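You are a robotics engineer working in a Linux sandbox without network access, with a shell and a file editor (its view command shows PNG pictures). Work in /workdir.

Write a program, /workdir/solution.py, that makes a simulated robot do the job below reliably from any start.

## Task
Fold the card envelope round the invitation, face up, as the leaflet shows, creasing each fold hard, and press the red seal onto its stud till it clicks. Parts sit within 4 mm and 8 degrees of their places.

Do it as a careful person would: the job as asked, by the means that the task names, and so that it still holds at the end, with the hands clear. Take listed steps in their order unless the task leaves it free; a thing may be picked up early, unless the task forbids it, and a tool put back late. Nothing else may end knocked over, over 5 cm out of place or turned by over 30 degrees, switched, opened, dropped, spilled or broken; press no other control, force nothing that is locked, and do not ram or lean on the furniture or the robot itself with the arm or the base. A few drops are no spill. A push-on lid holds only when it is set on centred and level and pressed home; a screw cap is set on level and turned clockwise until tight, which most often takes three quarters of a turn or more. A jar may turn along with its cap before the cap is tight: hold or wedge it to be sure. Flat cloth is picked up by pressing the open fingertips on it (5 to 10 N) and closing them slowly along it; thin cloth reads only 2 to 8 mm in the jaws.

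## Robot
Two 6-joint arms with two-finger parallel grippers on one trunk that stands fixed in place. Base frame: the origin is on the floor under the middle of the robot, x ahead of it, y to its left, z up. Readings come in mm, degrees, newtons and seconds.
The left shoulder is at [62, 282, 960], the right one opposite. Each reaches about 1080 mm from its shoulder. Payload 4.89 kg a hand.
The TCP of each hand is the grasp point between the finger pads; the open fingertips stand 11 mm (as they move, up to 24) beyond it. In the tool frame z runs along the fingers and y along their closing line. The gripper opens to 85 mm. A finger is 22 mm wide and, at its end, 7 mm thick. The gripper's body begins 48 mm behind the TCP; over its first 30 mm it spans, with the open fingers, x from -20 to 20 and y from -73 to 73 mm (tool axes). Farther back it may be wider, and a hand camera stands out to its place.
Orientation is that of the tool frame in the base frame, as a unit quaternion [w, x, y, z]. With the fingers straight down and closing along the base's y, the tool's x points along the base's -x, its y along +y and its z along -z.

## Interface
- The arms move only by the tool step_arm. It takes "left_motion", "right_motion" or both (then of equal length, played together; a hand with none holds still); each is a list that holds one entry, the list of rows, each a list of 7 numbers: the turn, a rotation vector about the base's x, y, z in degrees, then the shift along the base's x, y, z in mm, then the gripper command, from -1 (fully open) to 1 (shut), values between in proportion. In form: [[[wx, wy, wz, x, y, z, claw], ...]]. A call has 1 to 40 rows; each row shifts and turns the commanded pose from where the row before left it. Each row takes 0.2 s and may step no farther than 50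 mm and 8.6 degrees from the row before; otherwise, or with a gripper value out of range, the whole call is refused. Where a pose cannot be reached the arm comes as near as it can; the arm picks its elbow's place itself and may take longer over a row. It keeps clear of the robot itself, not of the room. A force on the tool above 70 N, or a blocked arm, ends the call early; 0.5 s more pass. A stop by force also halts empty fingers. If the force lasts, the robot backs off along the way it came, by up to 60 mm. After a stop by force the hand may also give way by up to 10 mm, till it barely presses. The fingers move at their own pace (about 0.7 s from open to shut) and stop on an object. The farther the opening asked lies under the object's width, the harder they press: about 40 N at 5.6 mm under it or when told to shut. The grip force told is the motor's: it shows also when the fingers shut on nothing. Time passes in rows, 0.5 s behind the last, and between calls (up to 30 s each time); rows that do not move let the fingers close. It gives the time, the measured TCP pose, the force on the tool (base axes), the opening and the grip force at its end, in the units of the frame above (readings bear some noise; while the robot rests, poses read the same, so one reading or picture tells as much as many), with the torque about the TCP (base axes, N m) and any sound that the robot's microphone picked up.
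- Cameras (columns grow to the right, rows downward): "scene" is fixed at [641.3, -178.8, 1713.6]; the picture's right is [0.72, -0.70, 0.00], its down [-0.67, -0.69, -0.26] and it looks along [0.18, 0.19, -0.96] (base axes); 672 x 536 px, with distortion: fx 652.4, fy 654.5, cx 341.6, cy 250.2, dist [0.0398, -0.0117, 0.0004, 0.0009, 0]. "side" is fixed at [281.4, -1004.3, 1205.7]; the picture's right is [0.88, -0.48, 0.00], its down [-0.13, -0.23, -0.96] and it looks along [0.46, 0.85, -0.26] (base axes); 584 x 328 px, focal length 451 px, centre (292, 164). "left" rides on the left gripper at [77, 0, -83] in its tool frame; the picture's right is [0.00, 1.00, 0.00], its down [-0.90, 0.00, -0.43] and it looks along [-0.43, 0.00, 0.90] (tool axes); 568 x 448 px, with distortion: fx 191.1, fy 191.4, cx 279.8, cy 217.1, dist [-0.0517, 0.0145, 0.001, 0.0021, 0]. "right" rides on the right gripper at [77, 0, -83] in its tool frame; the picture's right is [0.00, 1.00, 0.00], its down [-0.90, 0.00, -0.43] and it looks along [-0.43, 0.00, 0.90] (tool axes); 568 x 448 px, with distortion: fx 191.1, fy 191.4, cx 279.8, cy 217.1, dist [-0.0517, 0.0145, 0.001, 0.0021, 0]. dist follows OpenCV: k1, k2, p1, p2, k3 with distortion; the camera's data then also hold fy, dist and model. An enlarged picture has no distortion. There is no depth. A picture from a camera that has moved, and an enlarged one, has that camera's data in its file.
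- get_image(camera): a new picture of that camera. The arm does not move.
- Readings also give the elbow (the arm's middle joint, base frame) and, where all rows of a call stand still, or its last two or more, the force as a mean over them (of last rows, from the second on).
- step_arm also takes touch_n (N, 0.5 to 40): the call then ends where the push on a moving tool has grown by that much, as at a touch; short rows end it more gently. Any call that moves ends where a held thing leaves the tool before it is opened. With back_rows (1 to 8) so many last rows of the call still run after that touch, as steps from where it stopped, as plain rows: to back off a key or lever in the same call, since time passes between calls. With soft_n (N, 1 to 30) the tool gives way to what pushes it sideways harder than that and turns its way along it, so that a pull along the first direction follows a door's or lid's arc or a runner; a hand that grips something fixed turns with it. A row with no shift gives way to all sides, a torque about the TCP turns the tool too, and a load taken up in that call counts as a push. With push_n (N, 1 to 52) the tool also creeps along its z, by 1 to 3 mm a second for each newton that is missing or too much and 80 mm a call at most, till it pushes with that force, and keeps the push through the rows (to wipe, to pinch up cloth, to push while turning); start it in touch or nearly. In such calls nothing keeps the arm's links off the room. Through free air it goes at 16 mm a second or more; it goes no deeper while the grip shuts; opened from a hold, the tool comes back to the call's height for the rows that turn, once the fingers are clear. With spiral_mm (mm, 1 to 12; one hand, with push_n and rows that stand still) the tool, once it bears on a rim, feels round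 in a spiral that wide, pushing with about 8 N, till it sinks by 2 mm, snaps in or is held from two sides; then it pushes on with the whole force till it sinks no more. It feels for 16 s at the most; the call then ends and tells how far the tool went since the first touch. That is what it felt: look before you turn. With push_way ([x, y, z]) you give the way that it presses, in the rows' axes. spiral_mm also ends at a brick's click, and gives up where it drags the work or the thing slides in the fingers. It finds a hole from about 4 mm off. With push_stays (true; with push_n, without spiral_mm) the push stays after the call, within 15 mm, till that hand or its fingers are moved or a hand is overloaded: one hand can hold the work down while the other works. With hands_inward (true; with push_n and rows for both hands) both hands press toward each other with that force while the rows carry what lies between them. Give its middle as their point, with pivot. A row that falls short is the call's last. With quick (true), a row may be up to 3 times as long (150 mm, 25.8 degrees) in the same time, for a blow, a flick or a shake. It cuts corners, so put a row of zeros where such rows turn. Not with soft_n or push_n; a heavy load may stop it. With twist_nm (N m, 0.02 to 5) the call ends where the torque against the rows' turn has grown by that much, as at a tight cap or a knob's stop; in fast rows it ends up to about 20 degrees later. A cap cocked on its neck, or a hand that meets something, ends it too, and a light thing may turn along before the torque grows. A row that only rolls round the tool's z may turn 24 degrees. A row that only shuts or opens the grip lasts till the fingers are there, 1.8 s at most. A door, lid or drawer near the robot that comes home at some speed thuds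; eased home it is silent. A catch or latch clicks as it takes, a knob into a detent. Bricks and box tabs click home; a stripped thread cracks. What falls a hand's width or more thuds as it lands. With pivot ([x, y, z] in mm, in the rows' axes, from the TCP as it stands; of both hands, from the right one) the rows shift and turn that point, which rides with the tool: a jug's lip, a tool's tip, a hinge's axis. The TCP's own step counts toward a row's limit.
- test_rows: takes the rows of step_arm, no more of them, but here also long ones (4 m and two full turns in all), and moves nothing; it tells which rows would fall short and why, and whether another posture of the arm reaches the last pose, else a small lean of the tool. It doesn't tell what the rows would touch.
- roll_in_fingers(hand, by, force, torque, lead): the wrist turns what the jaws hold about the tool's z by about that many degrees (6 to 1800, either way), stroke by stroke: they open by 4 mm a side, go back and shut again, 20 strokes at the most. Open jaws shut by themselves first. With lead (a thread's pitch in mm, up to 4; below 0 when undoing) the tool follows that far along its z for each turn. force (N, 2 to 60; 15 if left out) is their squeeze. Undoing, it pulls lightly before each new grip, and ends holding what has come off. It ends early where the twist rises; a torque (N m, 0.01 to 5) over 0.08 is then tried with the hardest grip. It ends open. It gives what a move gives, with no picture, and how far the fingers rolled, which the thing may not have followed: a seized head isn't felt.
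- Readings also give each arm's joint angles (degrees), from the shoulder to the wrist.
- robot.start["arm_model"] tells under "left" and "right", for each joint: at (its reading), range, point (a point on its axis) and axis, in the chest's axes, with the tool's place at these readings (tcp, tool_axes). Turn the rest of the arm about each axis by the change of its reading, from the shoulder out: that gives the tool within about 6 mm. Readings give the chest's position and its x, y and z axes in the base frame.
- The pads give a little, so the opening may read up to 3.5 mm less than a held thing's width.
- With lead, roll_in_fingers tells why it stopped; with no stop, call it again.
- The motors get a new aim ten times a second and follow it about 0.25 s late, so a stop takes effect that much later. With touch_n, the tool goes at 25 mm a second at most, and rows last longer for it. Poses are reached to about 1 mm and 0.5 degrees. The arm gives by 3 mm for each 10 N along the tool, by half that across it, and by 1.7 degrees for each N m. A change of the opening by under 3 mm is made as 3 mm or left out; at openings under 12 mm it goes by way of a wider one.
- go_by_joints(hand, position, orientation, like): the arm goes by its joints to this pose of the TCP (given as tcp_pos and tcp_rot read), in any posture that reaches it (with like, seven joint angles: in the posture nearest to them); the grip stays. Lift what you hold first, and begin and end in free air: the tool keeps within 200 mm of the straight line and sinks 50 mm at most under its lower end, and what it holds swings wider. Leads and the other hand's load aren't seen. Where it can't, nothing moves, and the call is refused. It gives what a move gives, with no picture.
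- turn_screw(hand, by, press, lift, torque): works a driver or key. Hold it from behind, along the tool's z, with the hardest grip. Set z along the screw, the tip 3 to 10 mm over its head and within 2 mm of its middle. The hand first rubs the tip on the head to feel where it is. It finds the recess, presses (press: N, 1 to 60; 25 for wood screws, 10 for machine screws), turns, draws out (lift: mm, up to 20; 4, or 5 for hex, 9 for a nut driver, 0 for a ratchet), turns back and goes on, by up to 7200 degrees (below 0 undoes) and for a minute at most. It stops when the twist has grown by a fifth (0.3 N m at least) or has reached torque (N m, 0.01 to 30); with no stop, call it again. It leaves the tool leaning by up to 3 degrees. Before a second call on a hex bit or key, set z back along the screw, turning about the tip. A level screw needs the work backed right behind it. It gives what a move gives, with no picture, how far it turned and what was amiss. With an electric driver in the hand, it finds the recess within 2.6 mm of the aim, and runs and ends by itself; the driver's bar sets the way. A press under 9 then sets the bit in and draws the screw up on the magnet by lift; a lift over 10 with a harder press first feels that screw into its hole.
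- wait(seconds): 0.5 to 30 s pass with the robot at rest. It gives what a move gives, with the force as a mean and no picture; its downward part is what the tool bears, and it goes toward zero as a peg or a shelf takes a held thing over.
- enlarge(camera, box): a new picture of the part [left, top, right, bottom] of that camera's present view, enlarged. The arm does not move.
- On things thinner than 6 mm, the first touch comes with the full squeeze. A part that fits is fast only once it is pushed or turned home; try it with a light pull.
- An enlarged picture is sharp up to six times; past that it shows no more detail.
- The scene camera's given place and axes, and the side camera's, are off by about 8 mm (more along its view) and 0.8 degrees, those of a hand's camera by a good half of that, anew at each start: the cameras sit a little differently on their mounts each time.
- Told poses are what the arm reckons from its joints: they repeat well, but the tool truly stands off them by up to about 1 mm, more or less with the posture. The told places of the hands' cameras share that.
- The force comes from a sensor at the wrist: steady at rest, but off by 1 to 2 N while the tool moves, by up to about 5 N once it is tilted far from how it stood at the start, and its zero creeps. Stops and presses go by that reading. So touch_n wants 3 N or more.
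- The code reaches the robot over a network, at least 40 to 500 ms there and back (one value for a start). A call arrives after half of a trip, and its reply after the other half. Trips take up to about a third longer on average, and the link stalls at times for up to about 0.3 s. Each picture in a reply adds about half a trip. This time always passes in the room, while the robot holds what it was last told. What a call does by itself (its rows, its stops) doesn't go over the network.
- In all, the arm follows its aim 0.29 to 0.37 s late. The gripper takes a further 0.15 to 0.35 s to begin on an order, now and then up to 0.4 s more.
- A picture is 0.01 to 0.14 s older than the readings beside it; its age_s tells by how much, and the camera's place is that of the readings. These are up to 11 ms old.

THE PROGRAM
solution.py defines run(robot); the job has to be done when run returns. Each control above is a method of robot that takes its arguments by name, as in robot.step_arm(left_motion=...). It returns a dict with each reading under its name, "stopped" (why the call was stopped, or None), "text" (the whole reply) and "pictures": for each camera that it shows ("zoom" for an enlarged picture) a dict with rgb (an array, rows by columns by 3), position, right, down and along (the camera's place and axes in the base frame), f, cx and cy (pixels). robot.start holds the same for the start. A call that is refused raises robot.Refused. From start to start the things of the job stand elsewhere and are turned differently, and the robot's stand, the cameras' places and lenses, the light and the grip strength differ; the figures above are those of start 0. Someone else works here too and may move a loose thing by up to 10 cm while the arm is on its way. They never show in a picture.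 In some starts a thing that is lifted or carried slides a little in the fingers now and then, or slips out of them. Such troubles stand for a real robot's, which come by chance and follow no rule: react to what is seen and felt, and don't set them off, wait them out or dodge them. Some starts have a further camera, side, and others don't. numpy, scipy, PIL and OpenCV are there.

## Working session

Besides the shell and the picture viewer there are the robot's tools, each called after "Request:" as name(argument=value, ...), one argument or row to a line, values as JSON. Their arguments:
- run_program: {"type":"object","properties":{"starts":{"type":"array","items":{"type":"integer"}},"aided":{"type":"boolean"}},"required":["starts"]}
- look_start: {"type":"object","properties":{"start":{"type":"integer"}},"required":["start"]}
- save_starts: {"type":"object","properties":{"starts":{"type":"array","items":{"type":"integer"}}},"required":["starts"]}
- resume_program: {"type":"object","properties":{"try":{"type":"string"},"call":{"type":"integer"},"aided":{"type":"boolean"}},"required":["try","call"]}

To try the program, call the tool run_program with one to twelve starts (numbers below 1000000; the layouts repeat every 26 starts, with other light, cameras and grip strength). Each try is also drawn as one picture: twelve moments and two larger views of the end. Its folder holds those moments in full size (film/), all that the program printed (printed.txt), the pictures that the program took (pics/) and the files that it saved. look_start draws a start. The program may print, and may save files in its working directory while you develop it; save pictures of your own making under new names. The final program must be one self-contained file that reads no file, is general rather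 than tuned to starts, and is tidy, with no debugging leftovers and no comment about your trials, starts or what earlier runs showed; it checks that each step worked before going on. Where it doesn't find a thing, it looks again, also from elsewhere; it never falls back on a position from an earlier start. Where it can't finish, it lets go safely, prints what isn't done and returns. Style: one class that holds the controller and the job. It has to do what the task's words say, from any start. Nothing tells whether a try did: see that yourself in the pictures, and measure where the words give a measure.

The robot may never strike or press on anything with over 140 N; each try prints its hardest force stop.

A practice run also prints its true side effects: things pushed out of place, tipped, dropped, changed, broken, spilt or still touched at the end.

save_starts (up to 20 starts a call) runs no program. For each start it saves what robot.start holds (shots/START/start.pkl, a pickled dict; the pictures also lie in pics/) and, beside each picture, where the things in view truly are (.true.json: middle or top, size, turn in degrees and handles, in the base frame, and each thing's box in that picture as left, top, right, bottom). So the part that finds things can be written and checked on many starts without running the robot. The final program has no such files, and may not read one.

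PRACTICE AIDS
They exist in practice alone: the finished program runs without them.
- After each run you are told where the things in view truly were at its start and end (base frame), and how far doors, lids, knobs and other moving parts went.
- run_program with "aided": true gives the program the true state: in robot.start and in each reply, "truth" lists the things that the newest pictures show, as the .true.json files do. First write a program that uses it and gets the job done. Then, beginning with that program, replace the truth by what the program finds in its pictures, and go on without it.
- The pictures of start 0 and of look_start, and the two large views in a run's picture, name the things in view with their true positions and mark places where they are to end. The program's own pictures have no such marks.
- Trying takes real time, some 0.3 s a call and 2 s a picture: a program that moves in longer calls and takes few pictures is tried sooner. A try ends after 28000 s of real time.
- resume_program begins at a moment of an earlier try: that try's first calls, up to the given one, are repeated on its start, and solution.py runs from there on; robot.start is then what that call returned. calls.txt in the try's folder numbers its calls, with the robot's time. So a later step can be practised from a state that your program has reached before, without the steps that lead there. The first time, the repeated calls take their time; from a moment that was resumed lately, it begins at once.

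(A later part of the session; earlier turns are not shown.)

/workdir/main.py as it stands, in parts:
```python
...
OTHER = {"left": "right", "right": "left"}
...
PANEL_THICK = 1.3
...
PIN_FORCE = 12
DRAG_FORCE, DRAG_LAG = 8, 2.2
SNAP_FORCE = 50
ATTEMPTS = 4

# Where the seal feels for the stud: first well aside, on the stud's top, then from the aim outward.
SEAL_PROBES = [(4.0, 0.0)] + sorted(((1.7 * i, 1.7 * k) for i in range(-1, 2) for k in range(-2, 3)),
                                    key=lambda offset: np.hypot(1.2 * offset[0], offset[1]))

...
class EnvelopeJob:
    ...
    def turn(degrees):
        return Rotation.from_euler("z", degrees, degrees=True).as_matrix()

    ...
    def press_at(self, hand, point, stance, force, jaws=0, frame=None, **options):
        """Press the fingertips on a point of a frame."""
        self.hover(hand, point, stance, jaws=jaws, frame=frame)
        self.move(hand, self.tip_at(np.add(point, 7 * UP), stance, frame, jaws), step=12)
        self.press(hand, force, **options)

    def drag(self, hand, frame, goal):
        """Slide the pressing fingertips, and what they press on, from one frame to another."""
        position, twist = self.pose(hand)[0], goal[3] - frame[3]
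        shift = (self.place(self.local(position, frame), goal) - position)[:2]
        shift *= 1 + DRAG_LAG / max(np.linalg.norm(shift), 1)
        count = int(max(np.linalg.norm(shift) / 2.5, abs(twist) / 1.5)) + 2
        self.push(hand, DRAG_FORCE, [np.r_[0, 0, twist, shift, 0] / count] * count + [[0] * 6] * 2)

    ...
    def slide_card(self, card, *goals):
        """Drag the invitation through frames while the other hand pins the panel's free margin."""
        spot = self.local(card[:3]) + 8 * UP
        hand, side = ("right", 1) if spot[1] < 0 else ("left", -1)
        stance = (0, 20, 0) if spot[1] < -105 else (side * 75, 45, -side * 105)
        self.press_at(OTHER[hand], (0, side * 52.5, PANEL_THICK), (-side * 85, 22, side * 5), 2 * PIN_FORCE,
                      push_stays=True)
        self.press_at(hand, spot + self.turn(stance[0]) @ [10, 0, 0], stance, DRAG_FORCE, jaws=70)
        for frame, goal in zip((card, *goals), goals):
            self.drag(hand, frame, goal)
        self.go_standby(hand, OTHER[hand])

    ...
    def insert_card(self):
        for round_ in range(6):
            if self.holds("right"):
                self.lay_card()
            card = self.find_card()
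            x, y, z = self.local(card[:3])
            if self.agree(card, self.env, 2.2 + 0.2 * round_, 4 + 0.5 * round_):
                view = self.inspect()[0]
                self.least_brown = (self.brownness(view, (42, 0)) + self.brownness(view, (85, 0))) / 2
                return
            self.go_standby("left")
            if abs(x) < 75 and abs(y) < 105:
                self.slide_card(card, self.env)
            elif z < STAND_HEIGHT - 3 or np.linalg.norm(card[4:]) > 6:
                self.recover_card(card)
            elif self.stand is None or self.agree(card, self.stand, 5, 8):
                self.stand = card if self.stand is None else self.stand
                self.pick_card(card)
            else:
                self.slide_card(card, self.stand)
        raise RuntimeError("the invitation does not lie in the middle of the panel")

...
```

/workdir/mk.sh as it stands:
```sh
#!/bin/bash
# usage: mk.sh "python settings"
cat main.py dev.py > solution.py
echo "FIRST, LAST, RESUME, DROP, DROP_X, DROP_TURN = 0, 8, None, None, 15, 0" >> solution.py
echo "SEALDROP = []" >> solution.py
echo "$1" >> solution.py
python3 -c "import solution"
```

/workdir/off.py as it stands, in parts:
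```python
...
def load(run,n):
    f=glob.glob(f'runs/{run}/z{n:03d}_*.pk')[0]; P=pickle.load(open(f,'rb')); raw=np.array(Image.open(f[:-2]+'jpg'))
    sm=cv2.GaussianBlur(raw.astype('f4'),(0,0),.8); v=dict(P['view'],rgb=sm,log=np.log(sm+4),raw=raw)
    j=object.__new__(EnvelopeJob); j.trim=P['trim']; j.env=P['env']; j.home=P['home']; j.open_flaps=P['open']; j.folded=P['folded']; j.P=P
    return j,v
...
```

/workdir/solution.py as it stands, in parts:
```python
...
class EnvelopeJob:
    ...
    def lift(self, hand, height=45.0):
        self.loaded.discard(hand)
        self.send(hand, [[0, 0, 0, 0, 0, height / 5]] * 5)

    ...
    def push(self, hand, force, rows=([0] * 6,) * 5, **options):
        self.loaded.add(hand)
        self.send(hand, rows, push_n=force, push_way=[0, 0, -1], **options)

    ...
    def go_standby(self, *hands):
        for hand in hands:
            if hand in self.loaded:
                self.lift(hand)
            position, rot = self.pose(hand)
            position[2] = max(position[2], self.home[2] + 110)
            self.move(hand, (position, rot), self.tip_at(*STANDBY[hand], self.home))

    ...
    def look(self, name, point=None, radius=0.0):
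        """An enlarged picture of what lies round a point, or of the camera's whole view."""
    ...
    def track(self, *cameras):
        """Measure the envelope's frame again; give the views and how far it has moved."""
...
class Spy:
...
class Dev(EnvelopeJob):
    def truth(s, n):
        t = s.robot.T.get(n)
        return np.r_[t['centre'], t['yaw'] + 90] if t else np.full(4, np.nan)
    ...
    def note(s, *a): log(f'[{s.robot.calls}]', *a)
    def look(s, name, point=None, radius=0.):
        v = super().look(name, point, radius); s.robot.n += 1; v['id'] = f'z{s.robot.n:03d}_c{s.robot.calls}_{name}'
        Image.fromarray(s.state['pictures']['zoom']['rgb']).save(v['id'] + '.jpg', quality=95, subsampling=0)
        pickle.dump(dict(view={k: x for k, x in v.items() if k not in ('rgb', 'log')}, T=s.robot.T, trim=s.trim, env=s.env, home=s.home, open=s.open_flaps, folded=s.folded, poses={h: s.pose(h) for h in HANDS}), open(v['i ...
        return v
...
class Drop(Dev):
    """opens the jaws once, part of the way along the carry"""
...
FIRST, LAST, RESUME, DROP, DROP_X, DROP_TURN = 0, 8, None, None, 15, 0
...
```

```bash
cd /workdir && python3 - <<'EOF'
s = open('main.py').read()
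def rep(a, b):
    global s
    assert s.count(a) == 1, (a, s.count(a))
    s = s.replace(a, b)
rep("DRAG_FORCE, DRAG_LAG = 8, 2.2\n", "DRAG_FORCE = 8\n")
rep("ATTEMPTS = 4\n", "ATTEMPTS = 4\n\n# How far a dragged thing stays behind the fingers: in its shift and in its turn.\nSHIFT_LAG, TURN_LAG = 2.2, 3.5\n")
rep("        shift *= 1 + DRAG_LAG / max(np.linalg.norm(shift), 1)\n",
    "        shift *= 1 + SHIFT_LAG / max(np.linalg.norm(shift), 1)\n        twist *= 1 + TURN_LAG / max(abs(twist), 3)\n")
rep("""        self.press_at(OTHER[hand], (0, side * 52.5, PANEL_THICK), (-side * 85, 22, side * 5), 2 * PIN_FORCE,
                      push_stays=True)
""", """        margin = (-side * np.clip(3 * (card[3] - self.env[3]), -20, 20), side * 55, PANEL_THICK)
        self.press_at(OTHER[hand], margin, (-side * 85, 22, side * 5), 1.3 * PIN_FORCE, push_stays=True)
""")
rep("2.2 + 0.2 * round_, 4 + 0.5 * round_", "2.2 + 0.25 * round_, 4 + 0.6 * round_")
open('main.py', 'w').write(s)
EOF
./mk.sh "DROP=[-215,-185,-150,-120,-70,-10]; DROP_X=-8; DROP_TURN=18; LAST=2"
```

```text
(no output)
```

Request:
run_program(
  starts=[16,24,3],
  aided=true,
)

```text
start 16: the program ran to its end; ended at 280 s after 182 calls; force stops 0; side effects: none; picture: runs/036_start16/film.png
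truly, at the start (base frame, mm): card envelope middle [858.0, 66.0, 751.0], turned -92.0 degrees; thick invitation middle [851.0, -179.0, 789.0], turned -92.0 degrees; red seal middle [863.0, 348.0, 753.0], turned -104.0 degrees; card envelope long flap middle [752.0, 70.0, 761.0], turned to 13.6 degrees (shut 180.0, open 0.0); card envelope right flap middle [855.0, -17.0, 759.0], turned to 19.9 degrees (shut 180.0, open 0.0); envelope board middle [840.0, 66.0, 764.0], turned -92.0 degrees
truly, at the end (base frame, mm): card envelope middle [862.0, 67.0, 751.0], turned -91.0 degrees; thick invitation middle [863.0, 64.0, 752.0], turned -87.0 degrees; red seal middle [863.0, 348.0, 753.0], turned -104.0 degrees; card envelope left flap middle [864.0, 150.0, 754.0], turned to 7.9 degrees (shut 180.0, open 0.0); card envelope top flap middle [963.0, 64.0, 761.0], turned to 14.6 degrees (shut 180.0, open 0.0); envelope board middle [840.0, 67.0, 764.0], turned -92.0 degrees; card envelope right flap middle [860.0, -17.0, 754.0], turned to 6.2 degrees (shut 180.0, open 0.0); card envelope long flap middle [756.0, 69.0, 757.0], turned to 8.1 degrees (shut 180.0, open 0.0); envelope leaflet middle [1149.0, -40.0, 873.0], turned -89.0 degrees; yellow t-shirt middle [1029.0, -474.0, 772.0], its own corners (two of the hem, then the upper outer ends) [[1024.0, -394.0, 741.0], [1033.0, -466.0, 741.0], [931.0, -523.0, 741.0], [1106.0, -419.0, 741.0]], the middle of its top edge [1007.0, -557.0, 745.0], 20% lying open
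truly, parts that move: card envelope long flap turns from 180 (shut) to 0 (open) degrees: 13.6 at the start, 3.5 to 13.6 on the way, 8.1 at the end; card envelope right flap turns from 180 (shut) to 0 (open) degrees: 19.9 at the start, -0 to 19.9 on the way, 6.2 at the end; card envelope left flap turns from 180 (shut) to 0 (open) degrees: 19.9 at the start, 2 to 20 on the way, 7.9 at the end; card envelope top flap turns from 180 (shut) to 0 (open) degrees: 14.6 at the start, 14.6 to 14.6 on the way, 14.6 at the end
lay the invitation in: the invitation is not in the hand
The envelope is folded and sealed.

start 24: the program ran to its end; ended at 240 s after 139 calls; force stops 0; side effects: none; picture: runs/036_start24/film.png
truly, at the start (base frame, mm): card envelope middle [815.0, 80.0, 751.0], turned -86.0 degrees; thick invitation middle [834.0, -165.0, 789.0], turned -86.0 degrees; red seal middle [759.0, 351.0, 753.0], turned 37.0 degrees; card envelope left flap middle [809.0, 162.0, 759.0], turned to 19.9 degrees (shut 180.0, open 0.0); card envelope long flap middle [709.0, 72.0, 761.0], turned to 13.6 degrees (shut 180.0, open 0.0); envelope board middle [797.0, 78.0, 764.0], turned -86.0 degrees
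truly, at the end (base frame, mm): card envelope middle [817.0, 79.0, 751.0], turned -86.0 degrees; thick invitation middle [816.0, 81.0, 752.0], turned -85.0 degrees; red seal middle [759.0, 352.0, 753.0], turned 37.0 degrees; card envelope left flap middle [811.0, 162.0, 759.0], turned to 18.4 degrees (shut 180.0, open 0.0); card envelope top flap middle [917.0, 86.0, 761.0], turned to 14.6 degrees (shut 180.0, open 0.0); envelope board middle [797.0, 78.0, 764.0], turned -86.0 degrees; card envelope right flap middle [822.0, -4.0, 754.0], turned to 5.7 degrees (shut 180.0, open 0.0); card envelope long flap middle [711.0, 72.0, 757.0], turned to 7.8 degrees (shut 180.0, open 0.0); envelope leaflet middle [1141.0, 50.0, 873.0], turned -84.0 degrees; yellow t-shirt middle [979.0, -474.0, 772.0], its own corners (two of the hem, then the upper outer ends) [[974.0, -394.0, 741.0], [983.0, -466.0, 741.0], [881.0, -523.0, 741.0], [1056.0, -419.0, 741.0]], the middle of its top edge [957.0, -557.0, 745.0], 20% lying open
truly, parts that move: card envelope left flap turns from 180 (shut) to 0 (open) degrees: 19.9 at the start, 18.3 to 19.9 on the way, 18.4 at the end; card envelope long flap turns from 180 (shut) to 0 (open) degrees: 13.6 at the start, 3.4 to 13.6 on the way, 7.8 at the end; card envelope top flap turns from 180 (shut) to 0 (open) degrees: 14.6 at the start, 14.6 to 14.6 on the way, 14.6 at the end; card envelope right flap turns from 180 (shut) to 0 (open) degrees: 19.9 at the start, 0 to 19.9 on the way, 5.7 at the end
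lay the invitation in: the invitation is not in the hand
The envelope is folded and sealed.

start 3: the program ran to its end; ended at 365 s after 194 calls; force stops 0; side effects: none; picture: runs/036_start3/film.png
truly, at the start (base frame, mm): card envelope middle [855.0, 80.0, 751.0], turned -91.0 degrees; thick invitation middle [851.0, -165.0, 789.0], turned -91.0 degrees; red seal middle [858.0, 385.0, 753.0], turned 107.0 degrees; card envelope long flap middle [750.0, 82.0, 761.0], turned to 13.6 degrees (shut 180.0, open 0.0); card envelope right flap middle [853.0, -3.0, 759.0], turned to 19.9 degrees (shut 180.0, open 0.0); card envelope left flap middle [857.0, 162.0, 759.0], turned to 19.9 degrees (shut 180.0, open 0.0); envelope board middle [837.0, 80.0, 764.0], turned -91.0 degrees
truly, at the end (base frame, mm): card envelope middle [858.0, 80.0, 751.0], turned -92.0 degrees; thick invitation middle [860.0, 80.0, 752.0], turned -93.0 degrees; red seal middle [859.0, 385.0, 753.0], turned 107.0 degrees; card envelope left flap middle [861.0, 163.0, 754.0], turned to 6.0 degrees (shut 180.0, open 0.0); card envelope top flap middle [958.0, 75.0, 761.0], turned to 14.4 degrees (shut 180.0, open 0.0); envelope board middle [838.0, 80.0, 764.0], turned -91.0 degrees; card envelope right flap middle [854.0, -4.0, 754.0], turned to 6.1 degrees (shut 180.0, open 0.0); card envelope long flap middle [753.0, 84.0, 762.0], turned to 14.6 degrees (shut 180.0, open 0.0); envelope leaflet middle [1193.0, 14.0, 873.0], turned -90.0 degrees; yellow t-shirt middle [1029.0, -424.0, 772.0], its own corners (two of the hem, then the upper outer ends) [[1024.0, -344.0, 741.0], [1033.0, -416.0, 741.0], [931.0, -473.0, 741.0], [1106.0, -369.0, 741.0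]], the middle of its top edge [1007.0, -507.0, 745.0], 20% lying open
truly, parts that move: card envelope long flap turns from 180 (shut) to 0 (open) degrees: 13.6 at the start, 13.2 to 15.1 on the way, 14.6 at the end; card envelope right flap turns from 180 (shut) to 0 (open) degrees: 19.9 at the start, -0.2 to 19.9 on the way, 6.1 at the end; card envelope left flap turns from 180 (shut) to 0 (open) degrees: 19.9 at the start, 0 to 19.9 on the way, 6 at the end; card envelope top flap turns from 180 (shut) to 0 (open) degrees: 14.6 at the start, 14.4 to 14.6 on the way, 14.4 at the end
lay the invitation in: the invitation is not in the hand
The envelope is folded and sealed.
```

```bash
cd /workdir && for s in 24 16 3; do echo == $s; grep -E "card offset|!!!!|lies" runs/036_start$s/log.txt | cut -c1-150 | head -30; done; ./mk.sh "DROP=[-225,-190,-155,-110,-60,-20]; DROP_X=5; DROP_TURN=-14"
```

```text
== 24
[34] card offset [   1.9 -245.4   38.8   -0.    -0.2   -0.2] true [   2.3 -246.2   38.6] 0.0 tilt 0 le20 lo14 ri20 to15
[53] lies [-24.2   0.3   3.6] 10.892313407295084 tilt 2 le18 lo9 ri20 to15
[56] !!!! the invitation is not in the hand
[68] card offset [-25.8   0.5   5.1  11.5   0.4   1.7] true [-24.7   0.4   3.6] 11.0 tilt 2 le18 lo9 ri20 to15
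[90] card offset [-9.6  2.4  3.6  4.9  0.2  0.1] true [-8.8  1.5  2.6] 5.0 tilt 0 le18 lo7 ri9 to15
[113] card offset [-2.1  1.7  3.2  1.6  0.1 -0.1] true [-1.6  1.1  1.6] 1.0 tilt 0 le18 lo8 ri6 to15
[135] card offset [-1.1  1.2  3.   1.4  0.1 -0. ] true [-0.2  1.   1.6] 1.0 tilt 0 le18 lo8 ri6 to15
== 16
[34] card offset [   2.  -245.5   39.    -0.    -0.4   -0.3] true [   2.1 -245.    38.8] 0.0 tilt 0 le20 lo14 ri20 to15
[53] lies [ -5.9 -50.2   4.8] 22.062668831017227 tilt 2 le20 lo13 ri4 to15
[56] !!!! the invitation is not in the hand
[68] card offset [ -7.2 -51.5   5.2  21.4  -0.9   1.1] true [ -7.1 -50.9   4.8] 21.0 tilt 2 le20 lo13 ri4 to15
[90] card offset [ -0.  -10.9   3.4   6.7   0.1   0.2] true [ -0.1 -11.2   2.8] 6.0 tilt 0 le8 lo8 ri5 to15
[112] card offset [ 0.2 -6.7  3.1  5.7  0.  -0. ] true [ 0.3 -6.2  2.8] 5.0 tilt 0 le8 lo8 ri6 to15
[134] card offset [ 0.1 -4.6  3.   4.9  0.1 -0.1] true [ 0.5 -4.3  1.8] 5.0 tilt 0 le8 lo8 ri6 to15
[156] card offset [ 0.3 -3.8  2.9  4.6  0.1 -0.1] true [ 0.5 -3.3  1.8] 4.0 tilt 0 le8 lo8 ri6 to15
[178] card offset [ 0.2 -3.   3.   4.3  0.  -0.1] true [ 0.8 -2.7  1.8] 4.0 tilt 0 le8 lo8 ri6 to15
== 3
[34] card offset [   1.8 -245.4   39.1   -0.1   -0.3   -0.3] true [   1.2 -245.6   37.7] 0.0 tilt 0 le20 lo14 ri20 to15
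[53] lies [  -7.8 -107.8    0.7] 20.235803070500523 tilt 0 le20 lo13 ri0 to14
[56] !!!! the invitation is not in the hand
[69] card offset [  -6.8 -107.     2.9   20.3    0.1   -0.4] true [  -7.3 -107.8    0.7] 21.0 tilt 0 le20 lo13 ri0 to14
[96] card offset [-131.9 -234.6   -1.   -16.4   -0.2   -0.1] true [-132.1 -234.8   -2.3] -17.0 tilt 0 le6 lo15 ri6 to14
[121] card offset [-147.2 -228.7   -1.1   -1.1   -0.3   -0.2] true [-147.3 -228.4   -2.3] -1.0 tilt 0 le6 lo15 ri6 to14
[168] card offset [ 3.1  0.3  3.2 -1.   0.1 -0.1] true [ 3.2 -0.2  0.7] -1.0 tilt 0 le6 lo15 ri6 to14
[190] card offset [ 2.3  0.5  3.  -0.8  0.1 -0.1] true [ 2.2 -0.5  0.7] -1.0 tilt 0 le6 lo15 ri6 to14
```

Request:
run_program(
  starts=[5,1,8,3,16,24],
  aided=true,
)

```text
start 5: the program ran to its end; ended at 605 s after 360 calls; force stops 0; side effects: none; picture: runs/037_start5/film.png
truly, at the start (base frame, mm): card envelope middle [819.0, 46.0, 751.0], turned -90.0 degrees; thick invitation middle [823.0, -199.0, 789.0], turned -90.0 degrees; red seal middle [756.0, 318.0, 753.0], turned -126.0 degrees; card envelope left flap middle [819.0, 129.0, 759.0], turned to 19.9 degrees (shut 180.0, open 0.0); card envelope long flap middle [714.0, 46.0, 761.0], turned to 13.6 degrees (shut 180.0, open 0.0); envelope board middle [801.0, 46.0, 764.0], turned -90.0 degrees; card envelope right flap middle [820.0, -36.0, 759.0], turned to 19.9 degrees (shut 180.0, open 0.0); card envelope top flap middle [920.0, 46.0, 761.0], turned to 14.6 degrees (shut 180.0, open 0.0)
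truly, at the end (base frame, mm): card envelope middle [819.0, 47.0, 751.0], turned -90.0 degrees; thick invitation middle [820.0, 47.0, 752.0], turned -90.0 degrees; red seal middle [824.0, 47.0, 764.0], turned -126.0 degrees; card envelope left flap middle [819.0, 82.0, 754.0], turned to 179.7 degrees (shut 180.0, open 0.0); card envelope long flap middle [800.0, 47.0, 756.0], turned to 180.1 degrees (shut 180.0, open 0.0); card envelope top flap middle [844.0, 47.0, 758.0], turned to 179.7 degrees (shut 180.0, open 0.0); envelope board middle [802.0, 46.0, 764.0], turned -90.0 degrees; card envelope right flap middle [819.0, 13.0, 754.0], turned to 179.7 degrees (shut 180.0, open 0.0); yellow t-shirt middle [979.0, -474.0, 772.0], its own corners (two of the hem, then the upper outer ends) [[974.0, -394.0, 741.0], [983.0, -466.0, 741.0], [881.0, -523.0, 741.0], [1056.0, -419.0, 741.0]], the middle of its top edge [957.0, -557.0, 745.0], 20% lying open; envelope leaflet middle [1109.0, -31.0, 873.0], turned -93.0 degrees
truly, parts that move: card envelope left flap turns from 180 (shut) to 0 (open) degrees: 19.9 at the start, 4.5 to 180.1 on the way, 179.7 at the end; card envelope long flap turns from 180 (shut) to 0 (open) degrees: 13.6 at the start, 13.6 to 180.1 on the way, 180.1 at the end; card envelope right flap turns from 180 (shut) to 0 (open) degrees: 19.9 at the start, 19.9 to 180.1 on the way, 179.7 at the end; card envelope top flap turns from 180 (shut) to 0 (open) degrees: 14.6 at the start, 14.6 to 180.1 on the way, 179.7 at the end
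lay the invitation in: the invitation is not in the hand
The envelope is folded and sealed.

start 1: the program ran to its end; ended at 638 s after 386 calls; force stops 0; side effects: none; picture: runs/037_start1/film.png
truly, at the start (base frame, mm): card envelope middle [814.0, 42.0, 751.0], turned -90.0 degrees; thick invitation middle [815.0, -203.0, 789.0], turned -90.0 degrees; red seal middle [769.0, 350.0, 753.0], turned -51.0 degrees; card envelope left flap middle [814.0, 124.0, 759.0], turned to 19.9 degrees (shut 180.0, open 0.0); card envelope long flap middle [708.0, 42.0, 761.0], turned to 13.6 degrees (shut 180.0, open 0.0)
truly, at the end (base frame, mm): card envelope middle [814.0, 43.0, 751.0], turned -90.0 degrees; thick invitation middle [814.0, 42.0, 752.0], turned -90.0 degrees; red seal middle [819.0, 43.0, 764.0], turned -51.0 degrees; card envelope left flap middle [813.0, 77.0, 754.0], turned to 179.7 degrees (shut 180.0, open 0.0); card envelope long flap middle [794.0, 43.0, 756.0], turned to 180.1 degrees (shut 180.0, open 0.0); card envelope top flap middle [839.0, 42.0, 758.0], turned to 179.7 degrees (shut 180.0, open 0.0); envelope board middle [796.0, 42.0, 764.0], turned -90.0 degrees; card envelope right flap middle [813.0, 8.0, 754.0], turned to 179.7 degrees (shut 180.0, open 0.0); yellow t-shirt middle [979.0, -474.0, 772.0], its own corners (two of the hem, then the upper outer ends) [[974.0, -394.0, 741.0], [983.0, -466.0, 741.0], [881.0, -523.0, 741.0], [1056.0, -419.0, 741.0]], the middle of its top edge [957.0, -557.0, 745.0], 20% lying open; envelope leaflet middle [1120.0, -9.0, 873.0], turned -94.0 degrees
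truly, parts that move: card envelope left flap turns from 180 (shut) to 0 (open) degrees: 19.9 at the start, 3.6 to 180.1 on the way, 179.7 at the end; card envelope long flap turns from 180 (shut) to 0 (open) degrees: 13.6 at the start, 13.2 to 180.1 on the way, 180.1 at the end; card envelope top flap turns from 180 (shut) to 0 (open) degrees: 14.6 at the start, 14.4 to 180.1 on the way, 179.7 at the end; card envelope right flap turns from 180 (shut) to 0 (open) degrees: 19.9 at the start, 19.7 to 180.1 on the way, 179.7 at the end
lay the invitation in: the invitation is not in the hand
lay the invitation in: the right hand was stopped: stopped in row 3 (right hand): the held thing left the tool; the commanded pose is now the measured one
press the seal on: the seal has moved
The envelope is folded and sealed.

start 8: the program ran to its end; ended at 550 s after 361 calls; force stops 0; side effects: none; picture: runs/037_start8/film.png
truly, at the start (base frame, mm): card envelope middle [817.0, 74.0, 751.0], turned -90.0 degrees; thick invitation middle [821.0, -171.0, 789.0], turned -90.0 degrees; red seal middle [775.0, 328.0, 753.0], turned -19.0 degrees; card envelope left flap middle [816.0, 156.0, 759.0], turned to 19.9 degrees (shut 180.0, open 0.0); card envelope long flap middle [712.0, 73.0, 761.0], turned to 13.6 degrees (shut 180.0, open 0.0)
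truly, at the end (base frame, mm): card envelope middle [817.0, 74.0, 751.0], turned -89.0 degrees; thick invitation middle [817.0, 75.0, 752.0], turned -89.0 degrees; red seal middle [822.0, 74.0, 764.0], turned -17.0 degrees; card envelope left flap middle [816.0, 109.0, 754.0], turned to 179.7 degrees (shut 180.0, open 0.0); card envelope long flap middle [797.0, 74.0, 756.0], turned to 180.1 degrees (shut 180.0, open 0.0); card envelope top flap middle [842.0, 74.0, 758.0], turned to 179.7 degrees (shut 180.0, open 0.0); envelope board middle [800.0, 74.0, 764.0], turned -90.0 degrees; card envelope right flap middle [818.0, 39.0, 754.0], turned to 179.7 degrees (shut 180.0, open 0.0); yellow t-shirt middle [979.0, -473.0, 772.0], its own corners (two of the hem, then the upper outer ends) [[975.0, -394.0, 741.0], [983.0, -466.0, 741.0], [881.0, -522.0, 741.0], [1056.0, -418.0, 741.0]], the middle of its top edge [957.0, -557.0, 745.0], 20% lying open; envelope leaflet middle [1115.0, 81.0, 873.0], turned -84.0 degrees
truly, parts that move: card envelope left flap turns from 180 (shut) to 0 (open) degrees: 19.9 at the start, 4 to 180.1 on the way, 179.7 at the end; card envelope long flap turns from 180 (shut) to 0 (open) degrees: 13.6 at the start, 13.6 to 180.1 on the way, 180.1 at the end; card envelope top flap turns from 180 (shut) to 0 (open) degrees: 14.6 at the start, 14.6 to 180.1 on the way, 179.7 at the end; card envelope right flap turns from 180 (shut) to 0 (open) degrees: 19.9 at the start, 19.5 to 180.1 on the way, 179.7 at the end
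lay the invitation in: the invitation is not in the hand
The envelope is folded and sealed.

start 3: the program ran to its end; ended at 720 s after 388 calls; force stops 0; side effects: none; picture: runs/037_start3/film.png
truly, at the start (base frame, mm): card envelope middle [855.0, 80.0, 751.0], turned -91.0 degrees; thick invitation middle [851.0, -165.0, 789.0], turned -91.0 degrees; red seal middle [858.0, 385.0, 753.0], turned 107.0 degrees; card envelope long flap middle [750.0, 82.0, 761.0], turned to 13.6 degrees (shut 180.0, open 0.0); card envelope right flap middle [853.0, -3.0, 759.0], turned to 19.9 degrees (shut 180.0, open 0.0); card envelope left flap middle [857.0, 162.0, 759.0], turned to 19.9 degrees (shut 180.0, open 0.0); envelope board middle [837.0, 80.0, 764.0], turned -91.0 degrees
truly, at the end (base frame, mm): card envelope middle [855.0, 80.0, 751.0], turned -90.0 degrees; thick invitation middle [854.0, 79.0, 752.0], turned -90.0 degrees; red seal middle [860.0, 80.0, 764.0], turned 110.0 degrees; card envelope left flap middle [855.0, 114.0, 754.0], turned to 179.7 degrees (shut 180.0, open 0.0); card envelope long flap middle [835.0, 80.0, 756.0], turned to 180.1 degrees (shut 180.0, open 0.0); card envelope top flap middle [880.0, 79.0, 758.0], turned to 179.7 degrees (shut 180.0, open 0.0); envelope board middle [838.0, 80.0, 764.0], turned -91.0 degrees; card envelope right flap middle [855.0, 45.0, 754.0], turned to 179.7 degrees (shut 180.0, open 0.0); yellow t-shirt middle [1029.0, -424.0, 772.0], its own corners (two of the hem, then the upper outer ends) [[1024.0, -344.0, 741.0], [1033.0, -416.0, 741.0], [931.0, -473.0, 741.0], [1106.0, -369.0, 741.0]], the middle of its top edge [1007.0, -507.0, 745.0], 20% lying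 open
truly, parts that move: card envelope long flap turns from 180 (shut) to 0 (open) degrees: 13.6 at the start, 13.4 to 180.1 on the way, 180.1 at the end; card envelope right flap turns from 180 (shut) to 0 (open) degrees: 19.9 at the start, -0.2 to 180.1 on the way, 179.7 at the end; card envelope left flap turns from 180 (shut) to 0 (open) degrees: 19.9 at the start, 0 to 180.1 on the way, 179.7 at the end; card envelope top flap turns from 180 (shut) to 0 (open) degrees: 14.6 at the start, 14.4 to 180.1 on the way, 179.7 at the end
lay the invitation in: the invitation is not in the hand
The envelope is folded and sealed.

start 16: the program ran to its end; ended at 565 s after 361 calls; force stops 0; side effects: none; picture: runs/037_start16/film.png
truly, at the start (base frame, mm): card envelope middle [858.0, 66.0, 751.0], turned -92.0 degrees; thick invitation middle [851.0, -179.0, 789.0], turned -92.0 degrees; red seal middle [863.0, 348.0, 753.0], turned -104.0 degrees; card envelope long flap middle [752.0, 70.0, 761.0], turned to 13.6 degrees (shut 180.0, open 0.0); card envelope right flap middle [855.0, -17.0, 759.0], turned to 19.9 degrees (shut 180.0, open 0.0); envelope board middle [840.0, 66.0, 764.0], turned -92.0 degrees
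truly, at the end (base frame, mm): card envelope middle [857.0, 66.0, 751.0], turned -93.0 degrees; thick invitation middle [859.0, 65.0, 752.0], turned -94.0 degrees; red seal middle [862.0, 66.0, 764.0], turned -106.0 degrees; card envelope left flap middle [858.0, 101.0, 754.0], turned to 179.7 degrees (shut 180.0, open 0.0); card envelope long flap middle [837.0, 67.0, 756.0], turned to 180.1 degrees (shut 180.0, open 0.0); card envelope top flap middle [882.0, 65.0, 758.0], turned to 179.7 degrees (shut 180.0, open 0.0); envelope board middle [840.0, 67.0, 764.0], turned -92.0 degrees; card envelope right flap middle [855.0, 32.0, 754.0], turned to 179.7 degrees (shut 180.0, open 0.0); yellow t-shirt middle [1029.0, -474.0, 772.0], its own corners (two of the hem, then the upper outer ends) [[1024.0, -394.0, 741.0], [1033.0, -466.0, 741.0], [931.0, -523.0, 741.0], [1106.0, -419.0, 741.0]], the middle of its top edge [1007.0, -557.0, 745.0], 20% lying open; envelope leaflet middle [1149.0, -40.0, 873.0], turned -89.0 degrees
truly, parts that move: card envelope long flap turns from 180 (shut) to 0 (open) degrees: 13.6 at the start, 13.3 to 180.1 on the way, 180.1 at the end; card envelope right flap turns from 180 (shut) to 0 (open) degrees: 19.9 at the start, -0.1 to 180.1 on the way, 179.7 at the end; card envelope left flap turns from 180 (shut) to 0 (open) degrees: 19.9 at the start, 0 to 180.1 on the way, 179.7 at the end; card envelope top flap turns from 180 (shut) to 0 (open) degrees: 14.6 at the start, 2 to 180.1 on the way, 179.7 at the end
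lay the invitation in: the invitation is not in the hand
The envelope is folded and sealed.

start 24: the program ran to its end; ended at 1140 s after 672 calls; force stops 0; side effects: none; picture: runs/037_start24/film.png
truly, at the start (base frame, mm): card envelope middle [815.0, 80.0, 751.0], turned -86.0 degrees; thick invitation middle [834.0, -165.0, 789.0], turned -86.0 degrees; red seal middle [759.0, 351.0, 753.0], turned 37.0 degrees; card envelope left flap middle [809.0, 162.0, 759.0], turned to 19.9 degrees (shut 180.0, open 0.0); card envelope long flap middle [709.0, 72.0, 761.0], turned to 13.6 degrees (shut 180.0, open 0.0); envelope board middle [797.0, 78.0, 764.0], turned -86.0 degrees
truly, at the end (base frame, mm): card envelope middle [814.0, 80.0, 751.0], turned -85.0 degrees; thick invitation middle [813.0, 77.0, 752.0], turned -89.0 degrees; red seal middle [819.0, 81.0, 764.0], turned 39.0 degrees; card envelope left flap middle [811.0, 115.0, 754.0], turned to 179.7 degrees (shut 180.0, open 0.0); card envelope long flap middle [794.0, 79.0, 756.0], turned to 180.1 degrees (shut 180.0, open 0.0); card envelope top flap middle [839.0, 82.0, 758.0], turned to 179.7 degrees (shut 180.0, open 0.0); envelope board middle [798.0, 79.0, 764.0], turned -86.0 degrees; card envelope right flap middle [816.0, 46.0, 754.0], turned to 179.7 degrees (shut 180.0, open 0.0); yellow t-shirt middle [979.0, -474.0, 772.0], its own corners (two of the hem, then the upper outer ends) [[974.0, -394.0, 741.0], [983.0, -466.0, 741.0], [881.0, -523.0, 741.0], [1056.0, -419.0, 741.0]], the middle of its top edge [957.0, -557.0, 745.0], 20% lying open
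truly, parts that move: card envelope left flap turns from 180 (shut) to 0 (open) degrees: 19.9 at the start, 0 to 180.1 on the way, 179.7 at the end; card envelope long flap turns from 180 (shut) to 0 (open) degrees: 13.6 at the start, 13.6 to 180.1 on the way, 180.1 at the end; card envelope top flap turns from 180 (shut) to 0 (open) degrees: 14.6 at the start, 14.6 to 180.1 on the way, 179.7 at the end; card envelope right flap turns from 180 (shut) to 0 (open) degrees: 19.9 at the start, 0 to 180.1 on the way, 179.7 at the end
lay the invitation in: the invitation is not in the hand
lay the invitation in: the invitation does not lie in the middle of the panel
lay the invitation in: the invitation does not lie in the middle of the panel
The envelope is folded and sealed.
```

```bash
cd /workdir && grep -E "card offset|push|!!!!|lies" runs/037_start24/log.txt | cut -c1-150 | head -44; grep -E "!!!!|seal" runs/037_start1/log.txt | cut -c1-150 | head
```

```text
[21] left push 10 tcp [-121.4  119.    19.5] F [-1.1  0.5 10.8]
[34] card offset [   1.8 -245.4   39.    -0.    -0.2   -0.2] true [   2.2 -246.2   38.5] 0.0 tilt 0 le20 lo14 ri20 to15
[53] lies [  0.7 -29.6   5.5] -11.105586127222674 tilt 3 le20 lo14 ri12 to15
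[56] !!!! the invitation is not in the hand
[68] card offset [ -0.6 -29.4   6.5 -11.4  -2.5  -1.1] true [  0.4 -29.7   5.5] -11.0 tilt 3 le20 lo14 ri12 to15
[72] left push 15.600000000000001 tcp [19.5 63.9 23.8] F [-3.1  0.4 14.7]
[75] right push 8 tcp [ -0.8 -30.7  25.5] F [-3.5 -0.5  1.5]
[76] right push 8 tcp [ -0.7 -30.   21.9] F [-3.7 -0.1  6.4]
[77] right push 8 tcp [ 0.9  0.5 21.9] F [-2.6 -3.8  8. ]
[91] card offset [ 1.1 -6.7  3.4 -6.4 -0.  -0.1] true [ 2.5 -6.9  2.5] -6.0 tilt 0 le9 lo14 ri6 to15
[95] left push 15.600000000000001 tcp [18.7 63.7 23.7] F [-3.4 -0.3 14.3]
[98] right push 8 tcp [ 0.9 -7.6 22.7] F [-3.5 -0.9  1.8]
[99] right push 8 tcp [ 1.1 -7.8 22.1] F [-3.3 -0.4  7.8]
[100] right push 8 tcp [ 1.2 -0.3 22. ] F [-3.4 -3.4  7. ]
[114] card offset [ 1.2 -6.   3.2 -6.2  0.  -0.1] true [ 2.3 -6.1  2.5] -6.0 tilt 0 le6 lo14 ri6 to15
[118] left push 15.600000000000001 tcp [18.3 64.8 23.7] F [-3.  -0.2 14.6]
[121] right push 8 tcp [ 0.9 -6.8 22.4] F [-2.7 -0.2  2.7]
[122] right push 8 tcp [ 0.9 -6.8 22. ] F [-2.6  0.   6.8]
[123] right push 8 tcp [ 0.3 -0.2 21.9] F [-2.2 -3.1  7.1]
[137] card offset [ 0.8 -5.   3.2 -5.7  0.1 -0.1] true [ 1.8 -5.2  1.5] -6.0 tilt 0 le6 lo14 ri6 to15
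[141] left push 15.600000000000001 tcp [16.7 63.6 23.8] F [-2.6  0.  14.2]
[144] right push 8 tcp [ 0.2 -6.  22.3] F [-2.6 -0.3  2.6]
[145] right push 8 tcp [ 0.4 -6.  22.1] F [-2.9  0.   7.1]
[146] right push 8 tcp [ 0.4 -0.  21.9] F [-3.6 -3.3  6.2]
[160] card offset [ 0.9 -4.7  3.2 -5.5  0.1 -0.1] true [ 2.1 -4.7  1.5] -5.0 tilt 0 le6 lo14 ri6 to15
[164] left push 15.600000000000001 tcp [15.8 63.9 23.9] F [-3.5  0.4 15.2]
[167] right push 8 tcp [ 0.9 -5.9 22.4] F [-2.8 -0.1  3.4]
[168] right push 8 tcp [ 1.2 -5.9 22.1] F [-5.   0.3  7.2]
[169] right push 8 tcp [ 1.4 -0.4 21.7] F [-3.  -2.3  8.2]
[183] card offset [ 0.8 -4.6  3.2 -5.4  0.1 -0.1] true [ 1.4 -4.6  1.5] -5.0 tilt 0 le6 lo14 ri6 to15
[187] left push 15.600000000000001 tcp [15.3 63.4 23.8] F [-3.2  0.1 14.5]
[190] right push 8 tcp [ 0.2 -5.4 22.3] F [-2.9  0.3  4.2]
[191] right push 8 tcp [ 0.5 -5.4 22.1] F [-5.2  0.4  7.7]
[192] right push 8 tcp [ 0.8 -0.6 21.9] F [-3.  -1.7  7.8]
[196] !!!! the invitation does not lie in the middle of the panel
[208] card offset [ 0.8 -4.5  3.1 -5.3  0.1 -0. ] true [ 1.4 -4.7  1.5] -5.0 tilt 0 le6 lo14 ri6 to15
[212] left push 15.600000000000001 tcp [15.7 63.6 23.6] F [-2.9  0.1 14.6]
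[215] right push 8 tcp [ 0.5 -5.2 22.3] F [-3.1  0.4  3.8]
[216] right push 8 tcp [ 0.6 -5.3 22. ] F [-3.4  0.1  7.4]
[217] right push 8 tcp [ 0.5  0.8 21.7] F [-2.   0.   8.2]
[231] card offset [ 0.9 -4.5  3.2 -5.2  0.1 -0. ] true [ 1.8 -4.8  1.5] -5.0 tilt 0 le6 lo14 ri6 to15
[235] left push 15.600000000000001 tcp [14.8 63.6 23.6] F [-3.5  0.4 15.3]
[238] right push 8 tcp [ 1.3 -5.4 22. ] F [-4.1  0.6  4.1]
[239] right push 8 tcp [ 1.4 -5.5 21.9] F [-3.1  0.4  7.5]
[56] !!!! the invitation is not in the hand
[92] !!!! the right hand was stopped: stopped in row 3 (right hand): the held thing left the tool; the commanded pose is now the measured one
[304] ===== press the seal on t=511
[307] seal 108 scene None true [770. 350. 753.] 0
[308] seal 109 left [770.9 351.3 754.1] true [770. 350. 753.] 0
[310] seal 110 left [769.9 350.7 754.1] true [770. 350. 753.] 0
[312] seal 111 left [769.9 350.8 754.1] true [770. 350. 753.] 0
[316] seal 112 left None true [795. 280. 753.] 0
[316] !!!! the seal has moved
[318] ===== press the seal on t=537
```

```bash
cd /workdir && for d in runs/031_* runs/032_* runs/034_start16 runs/034_start24 runs/037_start16 runs/037_start3 ; do echo == $d; grep -E "card offset" $d/log.txt | cut -c1-70 | sed -n 2,8p; done
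```

```text
== runs/031_start1
[69] card offset [  19.7 -193.9   23.1    0.1  -29.8   -0.2] true [  2
[82] card offset [ -86.3 -201.8   -1.2   -0.6   -0.     0.2] true [ -8
[106] card offset [-156.3 -225.7   -1.1   -0.3   -0.1   -0.1] true [-1
[128] card offset [-152.3 -225.8   -1.2   -0.4   -0.1   -0.1] true [-1
[150] card offset [-148.6 -226.1   -1.3   -0.6   -0.1   -0.1] true [-1
== runs/031_start16
[69] card offset [ 13.9 -94.1   3.8  -4.8   1.9  -0. ] true [ 14.1 -93
[93] card offset [11.5 -6.8  3.2 -1.3  0.2 -0.3] true [12.2 -7.2  2.8]
[116] card offset [ 7.4 -3.8  2.9 -1.   0.1 -0.1] true [ 7.2 -3.5  1.8
[139] card offset [ 5.1 -2.5  3.1 -0.8  0.1 -0.2] true [ 5.1 -2.5  1.8
[162] card offset [ 3.2 -2.3  3.1 -0.7  0.1 -0.1] true [ 3.6 -2.5  1.8
[185] card offset [ 2.5 -2.4  3.  -0.6  0.1 -0.1] true [ 2.8 -2.2  1.8
[210] card offset [ 2.3 -2.3  2.9 -0.5  0.1 -0.1] true [ 2.8 -2.6  1.8
== runs/031_start24
[68] card offset [  9.4 -44.7   6.9   0.6  -4.1  -0.1] true [ 10.4 -45
[92] card offset [ 3.9 -5.2  3.1  0.2  0.  -0.1] true [ 4.3 -5.9  1.5]
[116] card offset [ 2.4 -3.1  3.3  0.2  0.  -0.1] true [ 3.6 -3.9  1.5
[140] card offset [ 1.8 -2.2  3.2  0.2  0.  -0.1] true [ 3.  -2.9  1.5
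[164] card offset [ 1.5 -1.9  2.9  0.2  0.  -0.1] true [ 2.  -2.8  1.5
[188] card offset [ 1.3 -1.9  3.   0.3  0.  -0.1] true [ 2.1 -2.8  1.5
[214] card offset [ 1.3 -1.7  2.9  0.3  0.  -0.1] true [ 2.4 -2.8  1.5
== runs/031_start3
[69] card offset [  15.1 -136.1    2.6   -6.6    3.4    0.2] true [  1
[96] card offset [-146.  -245.7   -1.     3.7   -0.3   -0.2] true [-14
[121] card offset [-158.6 -227.8   -0.5    0.7   -0.1   -0.3] true [-1
[144] card offset [-150.2 -228.1   -0.9    0.7   -0.3   -0.3] true [-1
[167] card offset [-144.1 -228.4   -1.1    0.3   -0.3   -0.3] true [-1
[192] card offset [-157.8 -227.3   -0.6    0.2   -0.2   -0.3] true [-1
== runs/031_start8
[69] card offset [   3.2 -167.6    1.4    0.9    2.    -0. ] true [   
[95] card offset [-155.3 -221.4   -0.4    0.2   -0.3   -0.1] true [-15
[118] card offset [-150.6 -221.5   -0.6    0.1   -0.3   -0.1] true [-1
[143] card offset [-159.6 -227.1   -0.1    0.2   -0.2   -0.1] true [-1
[166] card offset [-152.1 -226.8   -0.4    0.2   -0.3   -0.2] true [-1
== runs/032_start1
[69] card offset [  29.8 -194.    23.4    0.2  -29.8   -0. ] true [  3
[82] card offset [ -78.9 -202.    -1.2   -0.3    0.     0.3] true [ -7
[106] card offset [-160.4 -227.8   -1.    -0.3   -0.1   -0.1] true [-1
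[147] card offset [ 0.2  0.2  3.1 -0.5  0.2  0. ] true [ 0.5 -0.5  1.3
== runs/032_start16
[69] card offset [  47.8 -108.2    6.2    9.     4.8   -0.2] true [  4
[97] card offset [-145.4 -225.4   -0.7  -11.    -0.2    0. ] true [-14
[122] card offset [-159.  -224.4   -0.3   -3.8   -0.1   -0.1] true [-1
[164] card offset [ 1.4  0.5  2.9 -0.4  0.1 -0.1] true [1.2 0.5 1.7] -
== runs/032_start3
[69] card offset [  31.7 -136.3    2.7  -14.4    2.9    0.6] true [  3
[96] card offset [-143.  -224.3   -1.1    1.8   -0.2   -0.3] true [-14
[121] card offset [-150.3 -232.4   -1.1    1.3   -0.2   -0.3] true [-1
[163] card offset [ 1.8 -0.2  3.   0.   0.1 -0.1] true [ 1.9 -1.3  0.6
== runs/032_start8
[69] card offset [  -2.  -167.6    1.4    0.5    2.1   -0. ] true [  -
[95] card offset [-158.7 -224.6   -0.3   -0.2   -0.2   -0.1] true [-15
[137] card offset [ 0.1  0.5  3.1 -0.6  0.  -0.1] true [ 0.7 -0.2  1. 
== runs/034_start16
[68] card offset [-14.6 -56.6   6.6  20.4  -1.7   1.8] true [-14.8 -56
[90] card offset [-0.1 -7.1  3.2  5.4  0.  -0. ] true [ 0.2 -7.3  2.7]
[112] card offset [ 0.7 -3.5  3.1  4.9  0.1 -0.1] true [ 1.2 -3.3  1.7
[134] card offset [ 0.7 -2.5  3.   4.7  0.1 -0.1] true [ 0.9 -2.1  1.7
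[156] card offset [ 0.8 -2.1  3.   4.7  0.1 -0.1] true [ 0.7 -2.2  1.7
[178] card offset [ 0.7 -1.7  3.   4.7  0.1 -0.1] true [ 0.7 -1.6  1.7
[202] card offset [ 0.6 -1.6  3.   4.6  0.1 -0.1] true [ 0.2 -1.8  1.7
== runs/034_start24
[73] card offset [-2.9 -5.5  4.8 19.1 -0.7  0.7] true [-2.2 -6.   3.4]
[96] card offset [-2.2 -3.5  3.9 17.3  0.   0.2] true [-1.4 -4.2  2.4]
[119] card offset [-1.8 -2.9  3.8 16.7 -0.1  0. ] true [-1.2 -3.6  2.4
[142] card offset [-1.1 -1.5  3.6 15.6  0.1 -0. ] true [ 0.  -1.8  2.4
[165] card offset [-0.4 -0.5  3.5 14.7  0.1 -0.1] true [ 0.1 -0.7  2.4
[188] card offset [-0.5 -0.4  3.6 14.4 -0.  -0. ] true [ 0.2 -0.7  2.4
[213] card offset [-0.5 -0.3  3.4 14.3  0.  -0. ] true [ 0.4 -1.   2.4
== runs/037_start16
[69] card offset [ 11.8 -80.4   3.6  -1.8   0.4  -0.3] true [ 12.  -79
[91] card offset [ 5.9 -8.1  3.   0.6  0.1 -0.1] true [ 6.3 -8.4  2. ]
[113] card offset [ 3.8 -3.9  3.1  0.2  0.1 -0.1] true [ 3.8 -3.6  2. 
[136] card offset [ 2.2 -1.9  3.1  0.2  0.1 -0.1] true [ 2.5 -2.2  2. 
== runs/037_start3
[69] card offset [   2.6 -124.7    2.7  -15.8    1.9    0.4] true [   
[96] card offset [-151.1 -218.4   -0.8    3.2   -0.2   -0.2] true [-15
[121] card offset [-153.8 -230.4   -0.8   -2.2   -0.2   -0.2] true [-1
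[163] card offset [ 0.2 -0.3  2.9 -0.2  0.1 -0.1] true [ 0.6 -0.8  0.7
```

```bash
cd /workdir && grep -E "fit envelope" runs/037_start24/log.txt | cut -c1-70 | sed -n 3,22p; sed -n '/^\[91\]/,/^\[114\]/p' runs/037_start24/log.txt | cut -c1-200
```

```text
[27] fit envelope 009l,010s [814.1  80.4 750.5   4.1] err [-0.9  0.4  
[27] fit envelope 009l,010s [814.1  80.4 750.5   4.1] err [-0.9  0.4  
[62] fit envelope 026l,027s [814.3  80.5 750.5   4.1] err [-0.7  0.5  
[62] fit envelope 026l,027s [814.5  80.6 750.5   4.1] err [-0.5  0.6  
[85] fit envelope 034l,035s [814.7  80.6 750.5   4.2] err [-1.3  0.6  
[85] fit envelope 034l,035s [815.1  80.7 750.5   4.1] err [-0.9  0.7  
[108] fit envelope 042l,043s [816.2  80.9 750.5   4.2] err [-0.8  0.9 
[108] fit envelope 042l,043s [816.2  81.  750.5   4.1] err [-0.8  1.  
[131] fit envelope 050l,051s [816.9  81.1 750.5   4.2] err [-0.1  1.1 
[131] fit envelope 050l,051s [816.9  81.1 750.5   4.2] err [-0.1  1.1 
[154] fit envelope 058l,059s [817.6  81.5 750.5   4.2] err [-0.4  0.5 
[154] fit envelope 058l,059s [817.6  81.5 750.5   4.2] err [-0.4  0.5 
[177] fit envelope 066l,067s [818.3  81.5 750.5   4.2] err [-0.7  0.5 
[177] fit envelope 066l,067s [818.3  81.5 750.5   4.2] err [-0.7  0.5 
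[202] fit envelope 074l,075s [819.2  81.6 750.5   4.2] err [-0.8  0.6 
[202] fit envelope 074l,075s [819.2  81.6 750.5   4.2] err [-0.8  0.6 
[225] fit envelope 082l,083s [819.9  81.7 750.5   4.2] err [-0.1  0.7 
[225] fit envelope 082l,083s [819.8  81.7 750.5   4.2] err [-0.2  0.7 
[248] fit envelope 090l,091s [820.7  81.5 750.5   4.2] err [-0.3  0.5 
[248] fit envelope 090l,091s [820.7  81.5 750.5   4.2] err [-0.3  0.5 
[91] fit card 039s,040l,041r [816.6  74.  753.9  -2.3] true [818.  74. 753.  -2.] hits [100 100 100] 1.00 0.2s
[91] card offset [ 1.1 -6.7  3.4 -6.4 -0.  -0.1] true [ 2.5 -6.9  2.5] -6.0 tilt 0 le9 lo14 ri6 to15
[95] left push 15.600000000000001 tcp [18.7 63.7 23.7] F [-3.4 -0.3 14.3]
[98] right push 8 tcp [ 0.9 -7.6 22.7] F [-3.5 -0.9  1.8]
[99] right push 8 tcp [ 1.1 -7.8 22.1] F [-3.3 -0.4  7.8]
[100] right push 8 tcp [ 1.2 -0.3 22. ] F [-3.4 -3.4  7. ]
[108] fit envelope 042l,043s [816.2  80.9 750.5   4.2] err [-0.8  0.9  0.5  0.2] ang [ 9.1  5.7 13.3 14.7] true le6 lo14 ri6 to15 hits [63 77] 0.91 0.1s
[108] fit envelope 042l,043s [816.2  81.  750.5   4.1] err [-0.8  1.   0.5  0.1] ang [ 7.2  5.6 13.2 14.5] true le6 lo14 ri6 to15 hits [63 77] 0.91 0.1s
[111] fit card 044s,045l,046r [817.8  75.1 754.5  -2. ] true [819.  75. 753.  -2.] hits [100 100 100] 1.00 0.3s
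[111] fit card 044s,045l,046r [817.8  75.1 754.6  -2. ] true [819.  75. 753.  -2.] hits [100 100 100] 1.00 0.3s
[111] fit card 044s,045l,046r [817.7  75.1 754.7  -2. ] true [819.  75. 753.  -2.] hits [100 100 100] 1.00 0.4s
[114] fit card 047s,048l,049r [817.8  75.  753.7  -2. ] true [819.  75. 753.  -2.] hits [100 100 100] 1.00 0.2s
```

```bash
cd /workdir && ls runs/037_start24/state*.pk && ./mk.sh "RESUME='/workdir/runs/037_start24/state196.pk'" && cat >> solution.py <<'EOF'
def run(robot):
    start = dict(robot.wait(seconds=0.5)); start['pictures'] = {c: robot.get_image(camera=c)['pictures'][c] for c in ('scene', 'left', 'right')}
    spy = Spy(robot); spy.start = start
    s = Drop(spy); s.__dict__.update(pickle.load(open(RESUME, 'rb')))
    def show(t):
        s.look('scene', s.env[:3], 100); s.look('left', s.env[:3], 100)
        s.note('TRUE', t, s.truth('thick invitation') - s.truth('card envelope'), 'env', s.truth('card envelope'))
    s.go_standby('right', 'left'); s.track('scene'); show('start')
    s.press_at('left', (15, 55, PANEL_THICK), (-85, 22, 5), 15, push_stays=True)
    for stance, jaws, force, dy in [((75, 45, -105), 70, 8, 6), ((75, 45, -105), 70, 4, -6), ((75, 45, -105), 70, 15, 6), ((75, 45, -15), 0, 8, -6), ((75, 45, -15), 0, 8, 6), ((75, 30, -105), 45, 8, -6), ((75, 30, -105), 45, 8, 6)]:
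        spot = np.array([0, -10, 8.])
        s.press_at('right', spot + s.turn(stance[0]) @ [10, 0, 0], stance, force, jaws=jaws); show('pressed')
        sh = s.turn(s.env[3]) @ [0, dy, 0]
        for k in range(2):
            s.push('right', force, [np.r_[0, 0, 0, sh] / 6] * 3 + [[0] * 6] * 3); show(f'{stance} {jaws} {force} {dy} part {k}')
        s.lift('right', 30); show('lifted')
EOF
grep -n "196" runs/037_start24/calls.txt | head -3
```

```text
runs/037_start24/state0.pk
runs/037_start24/state198.pk
runs/037_start24/state23.pk
runs/037_start24/state338.pk
runs/037_start24/state444.pk
runs/037_start24/state482.pk
runs/037_start24/state520.pk
runs/037_start24/state559.pk
runs/037_start24/state58.pk
runs/037_start24/state597.pk
runs/037_start24/state649.pk
108:108 196.0 s enlarge
109:109 196.6 s enlarge
110:110 196.9 s enlarge
```

```bash
cd /workdir && sed -i 's/state196.pk/state198.pk/' solution.py && sed -n 196,200p runs/037_start24/calls.txt | cut -c1-100
```

```text
196 345.6 s step_arm
197 347.2 s step_arm
198 348.7 s step_arm
199 350.1 s step_arm
200 352.1 s step_arm
```

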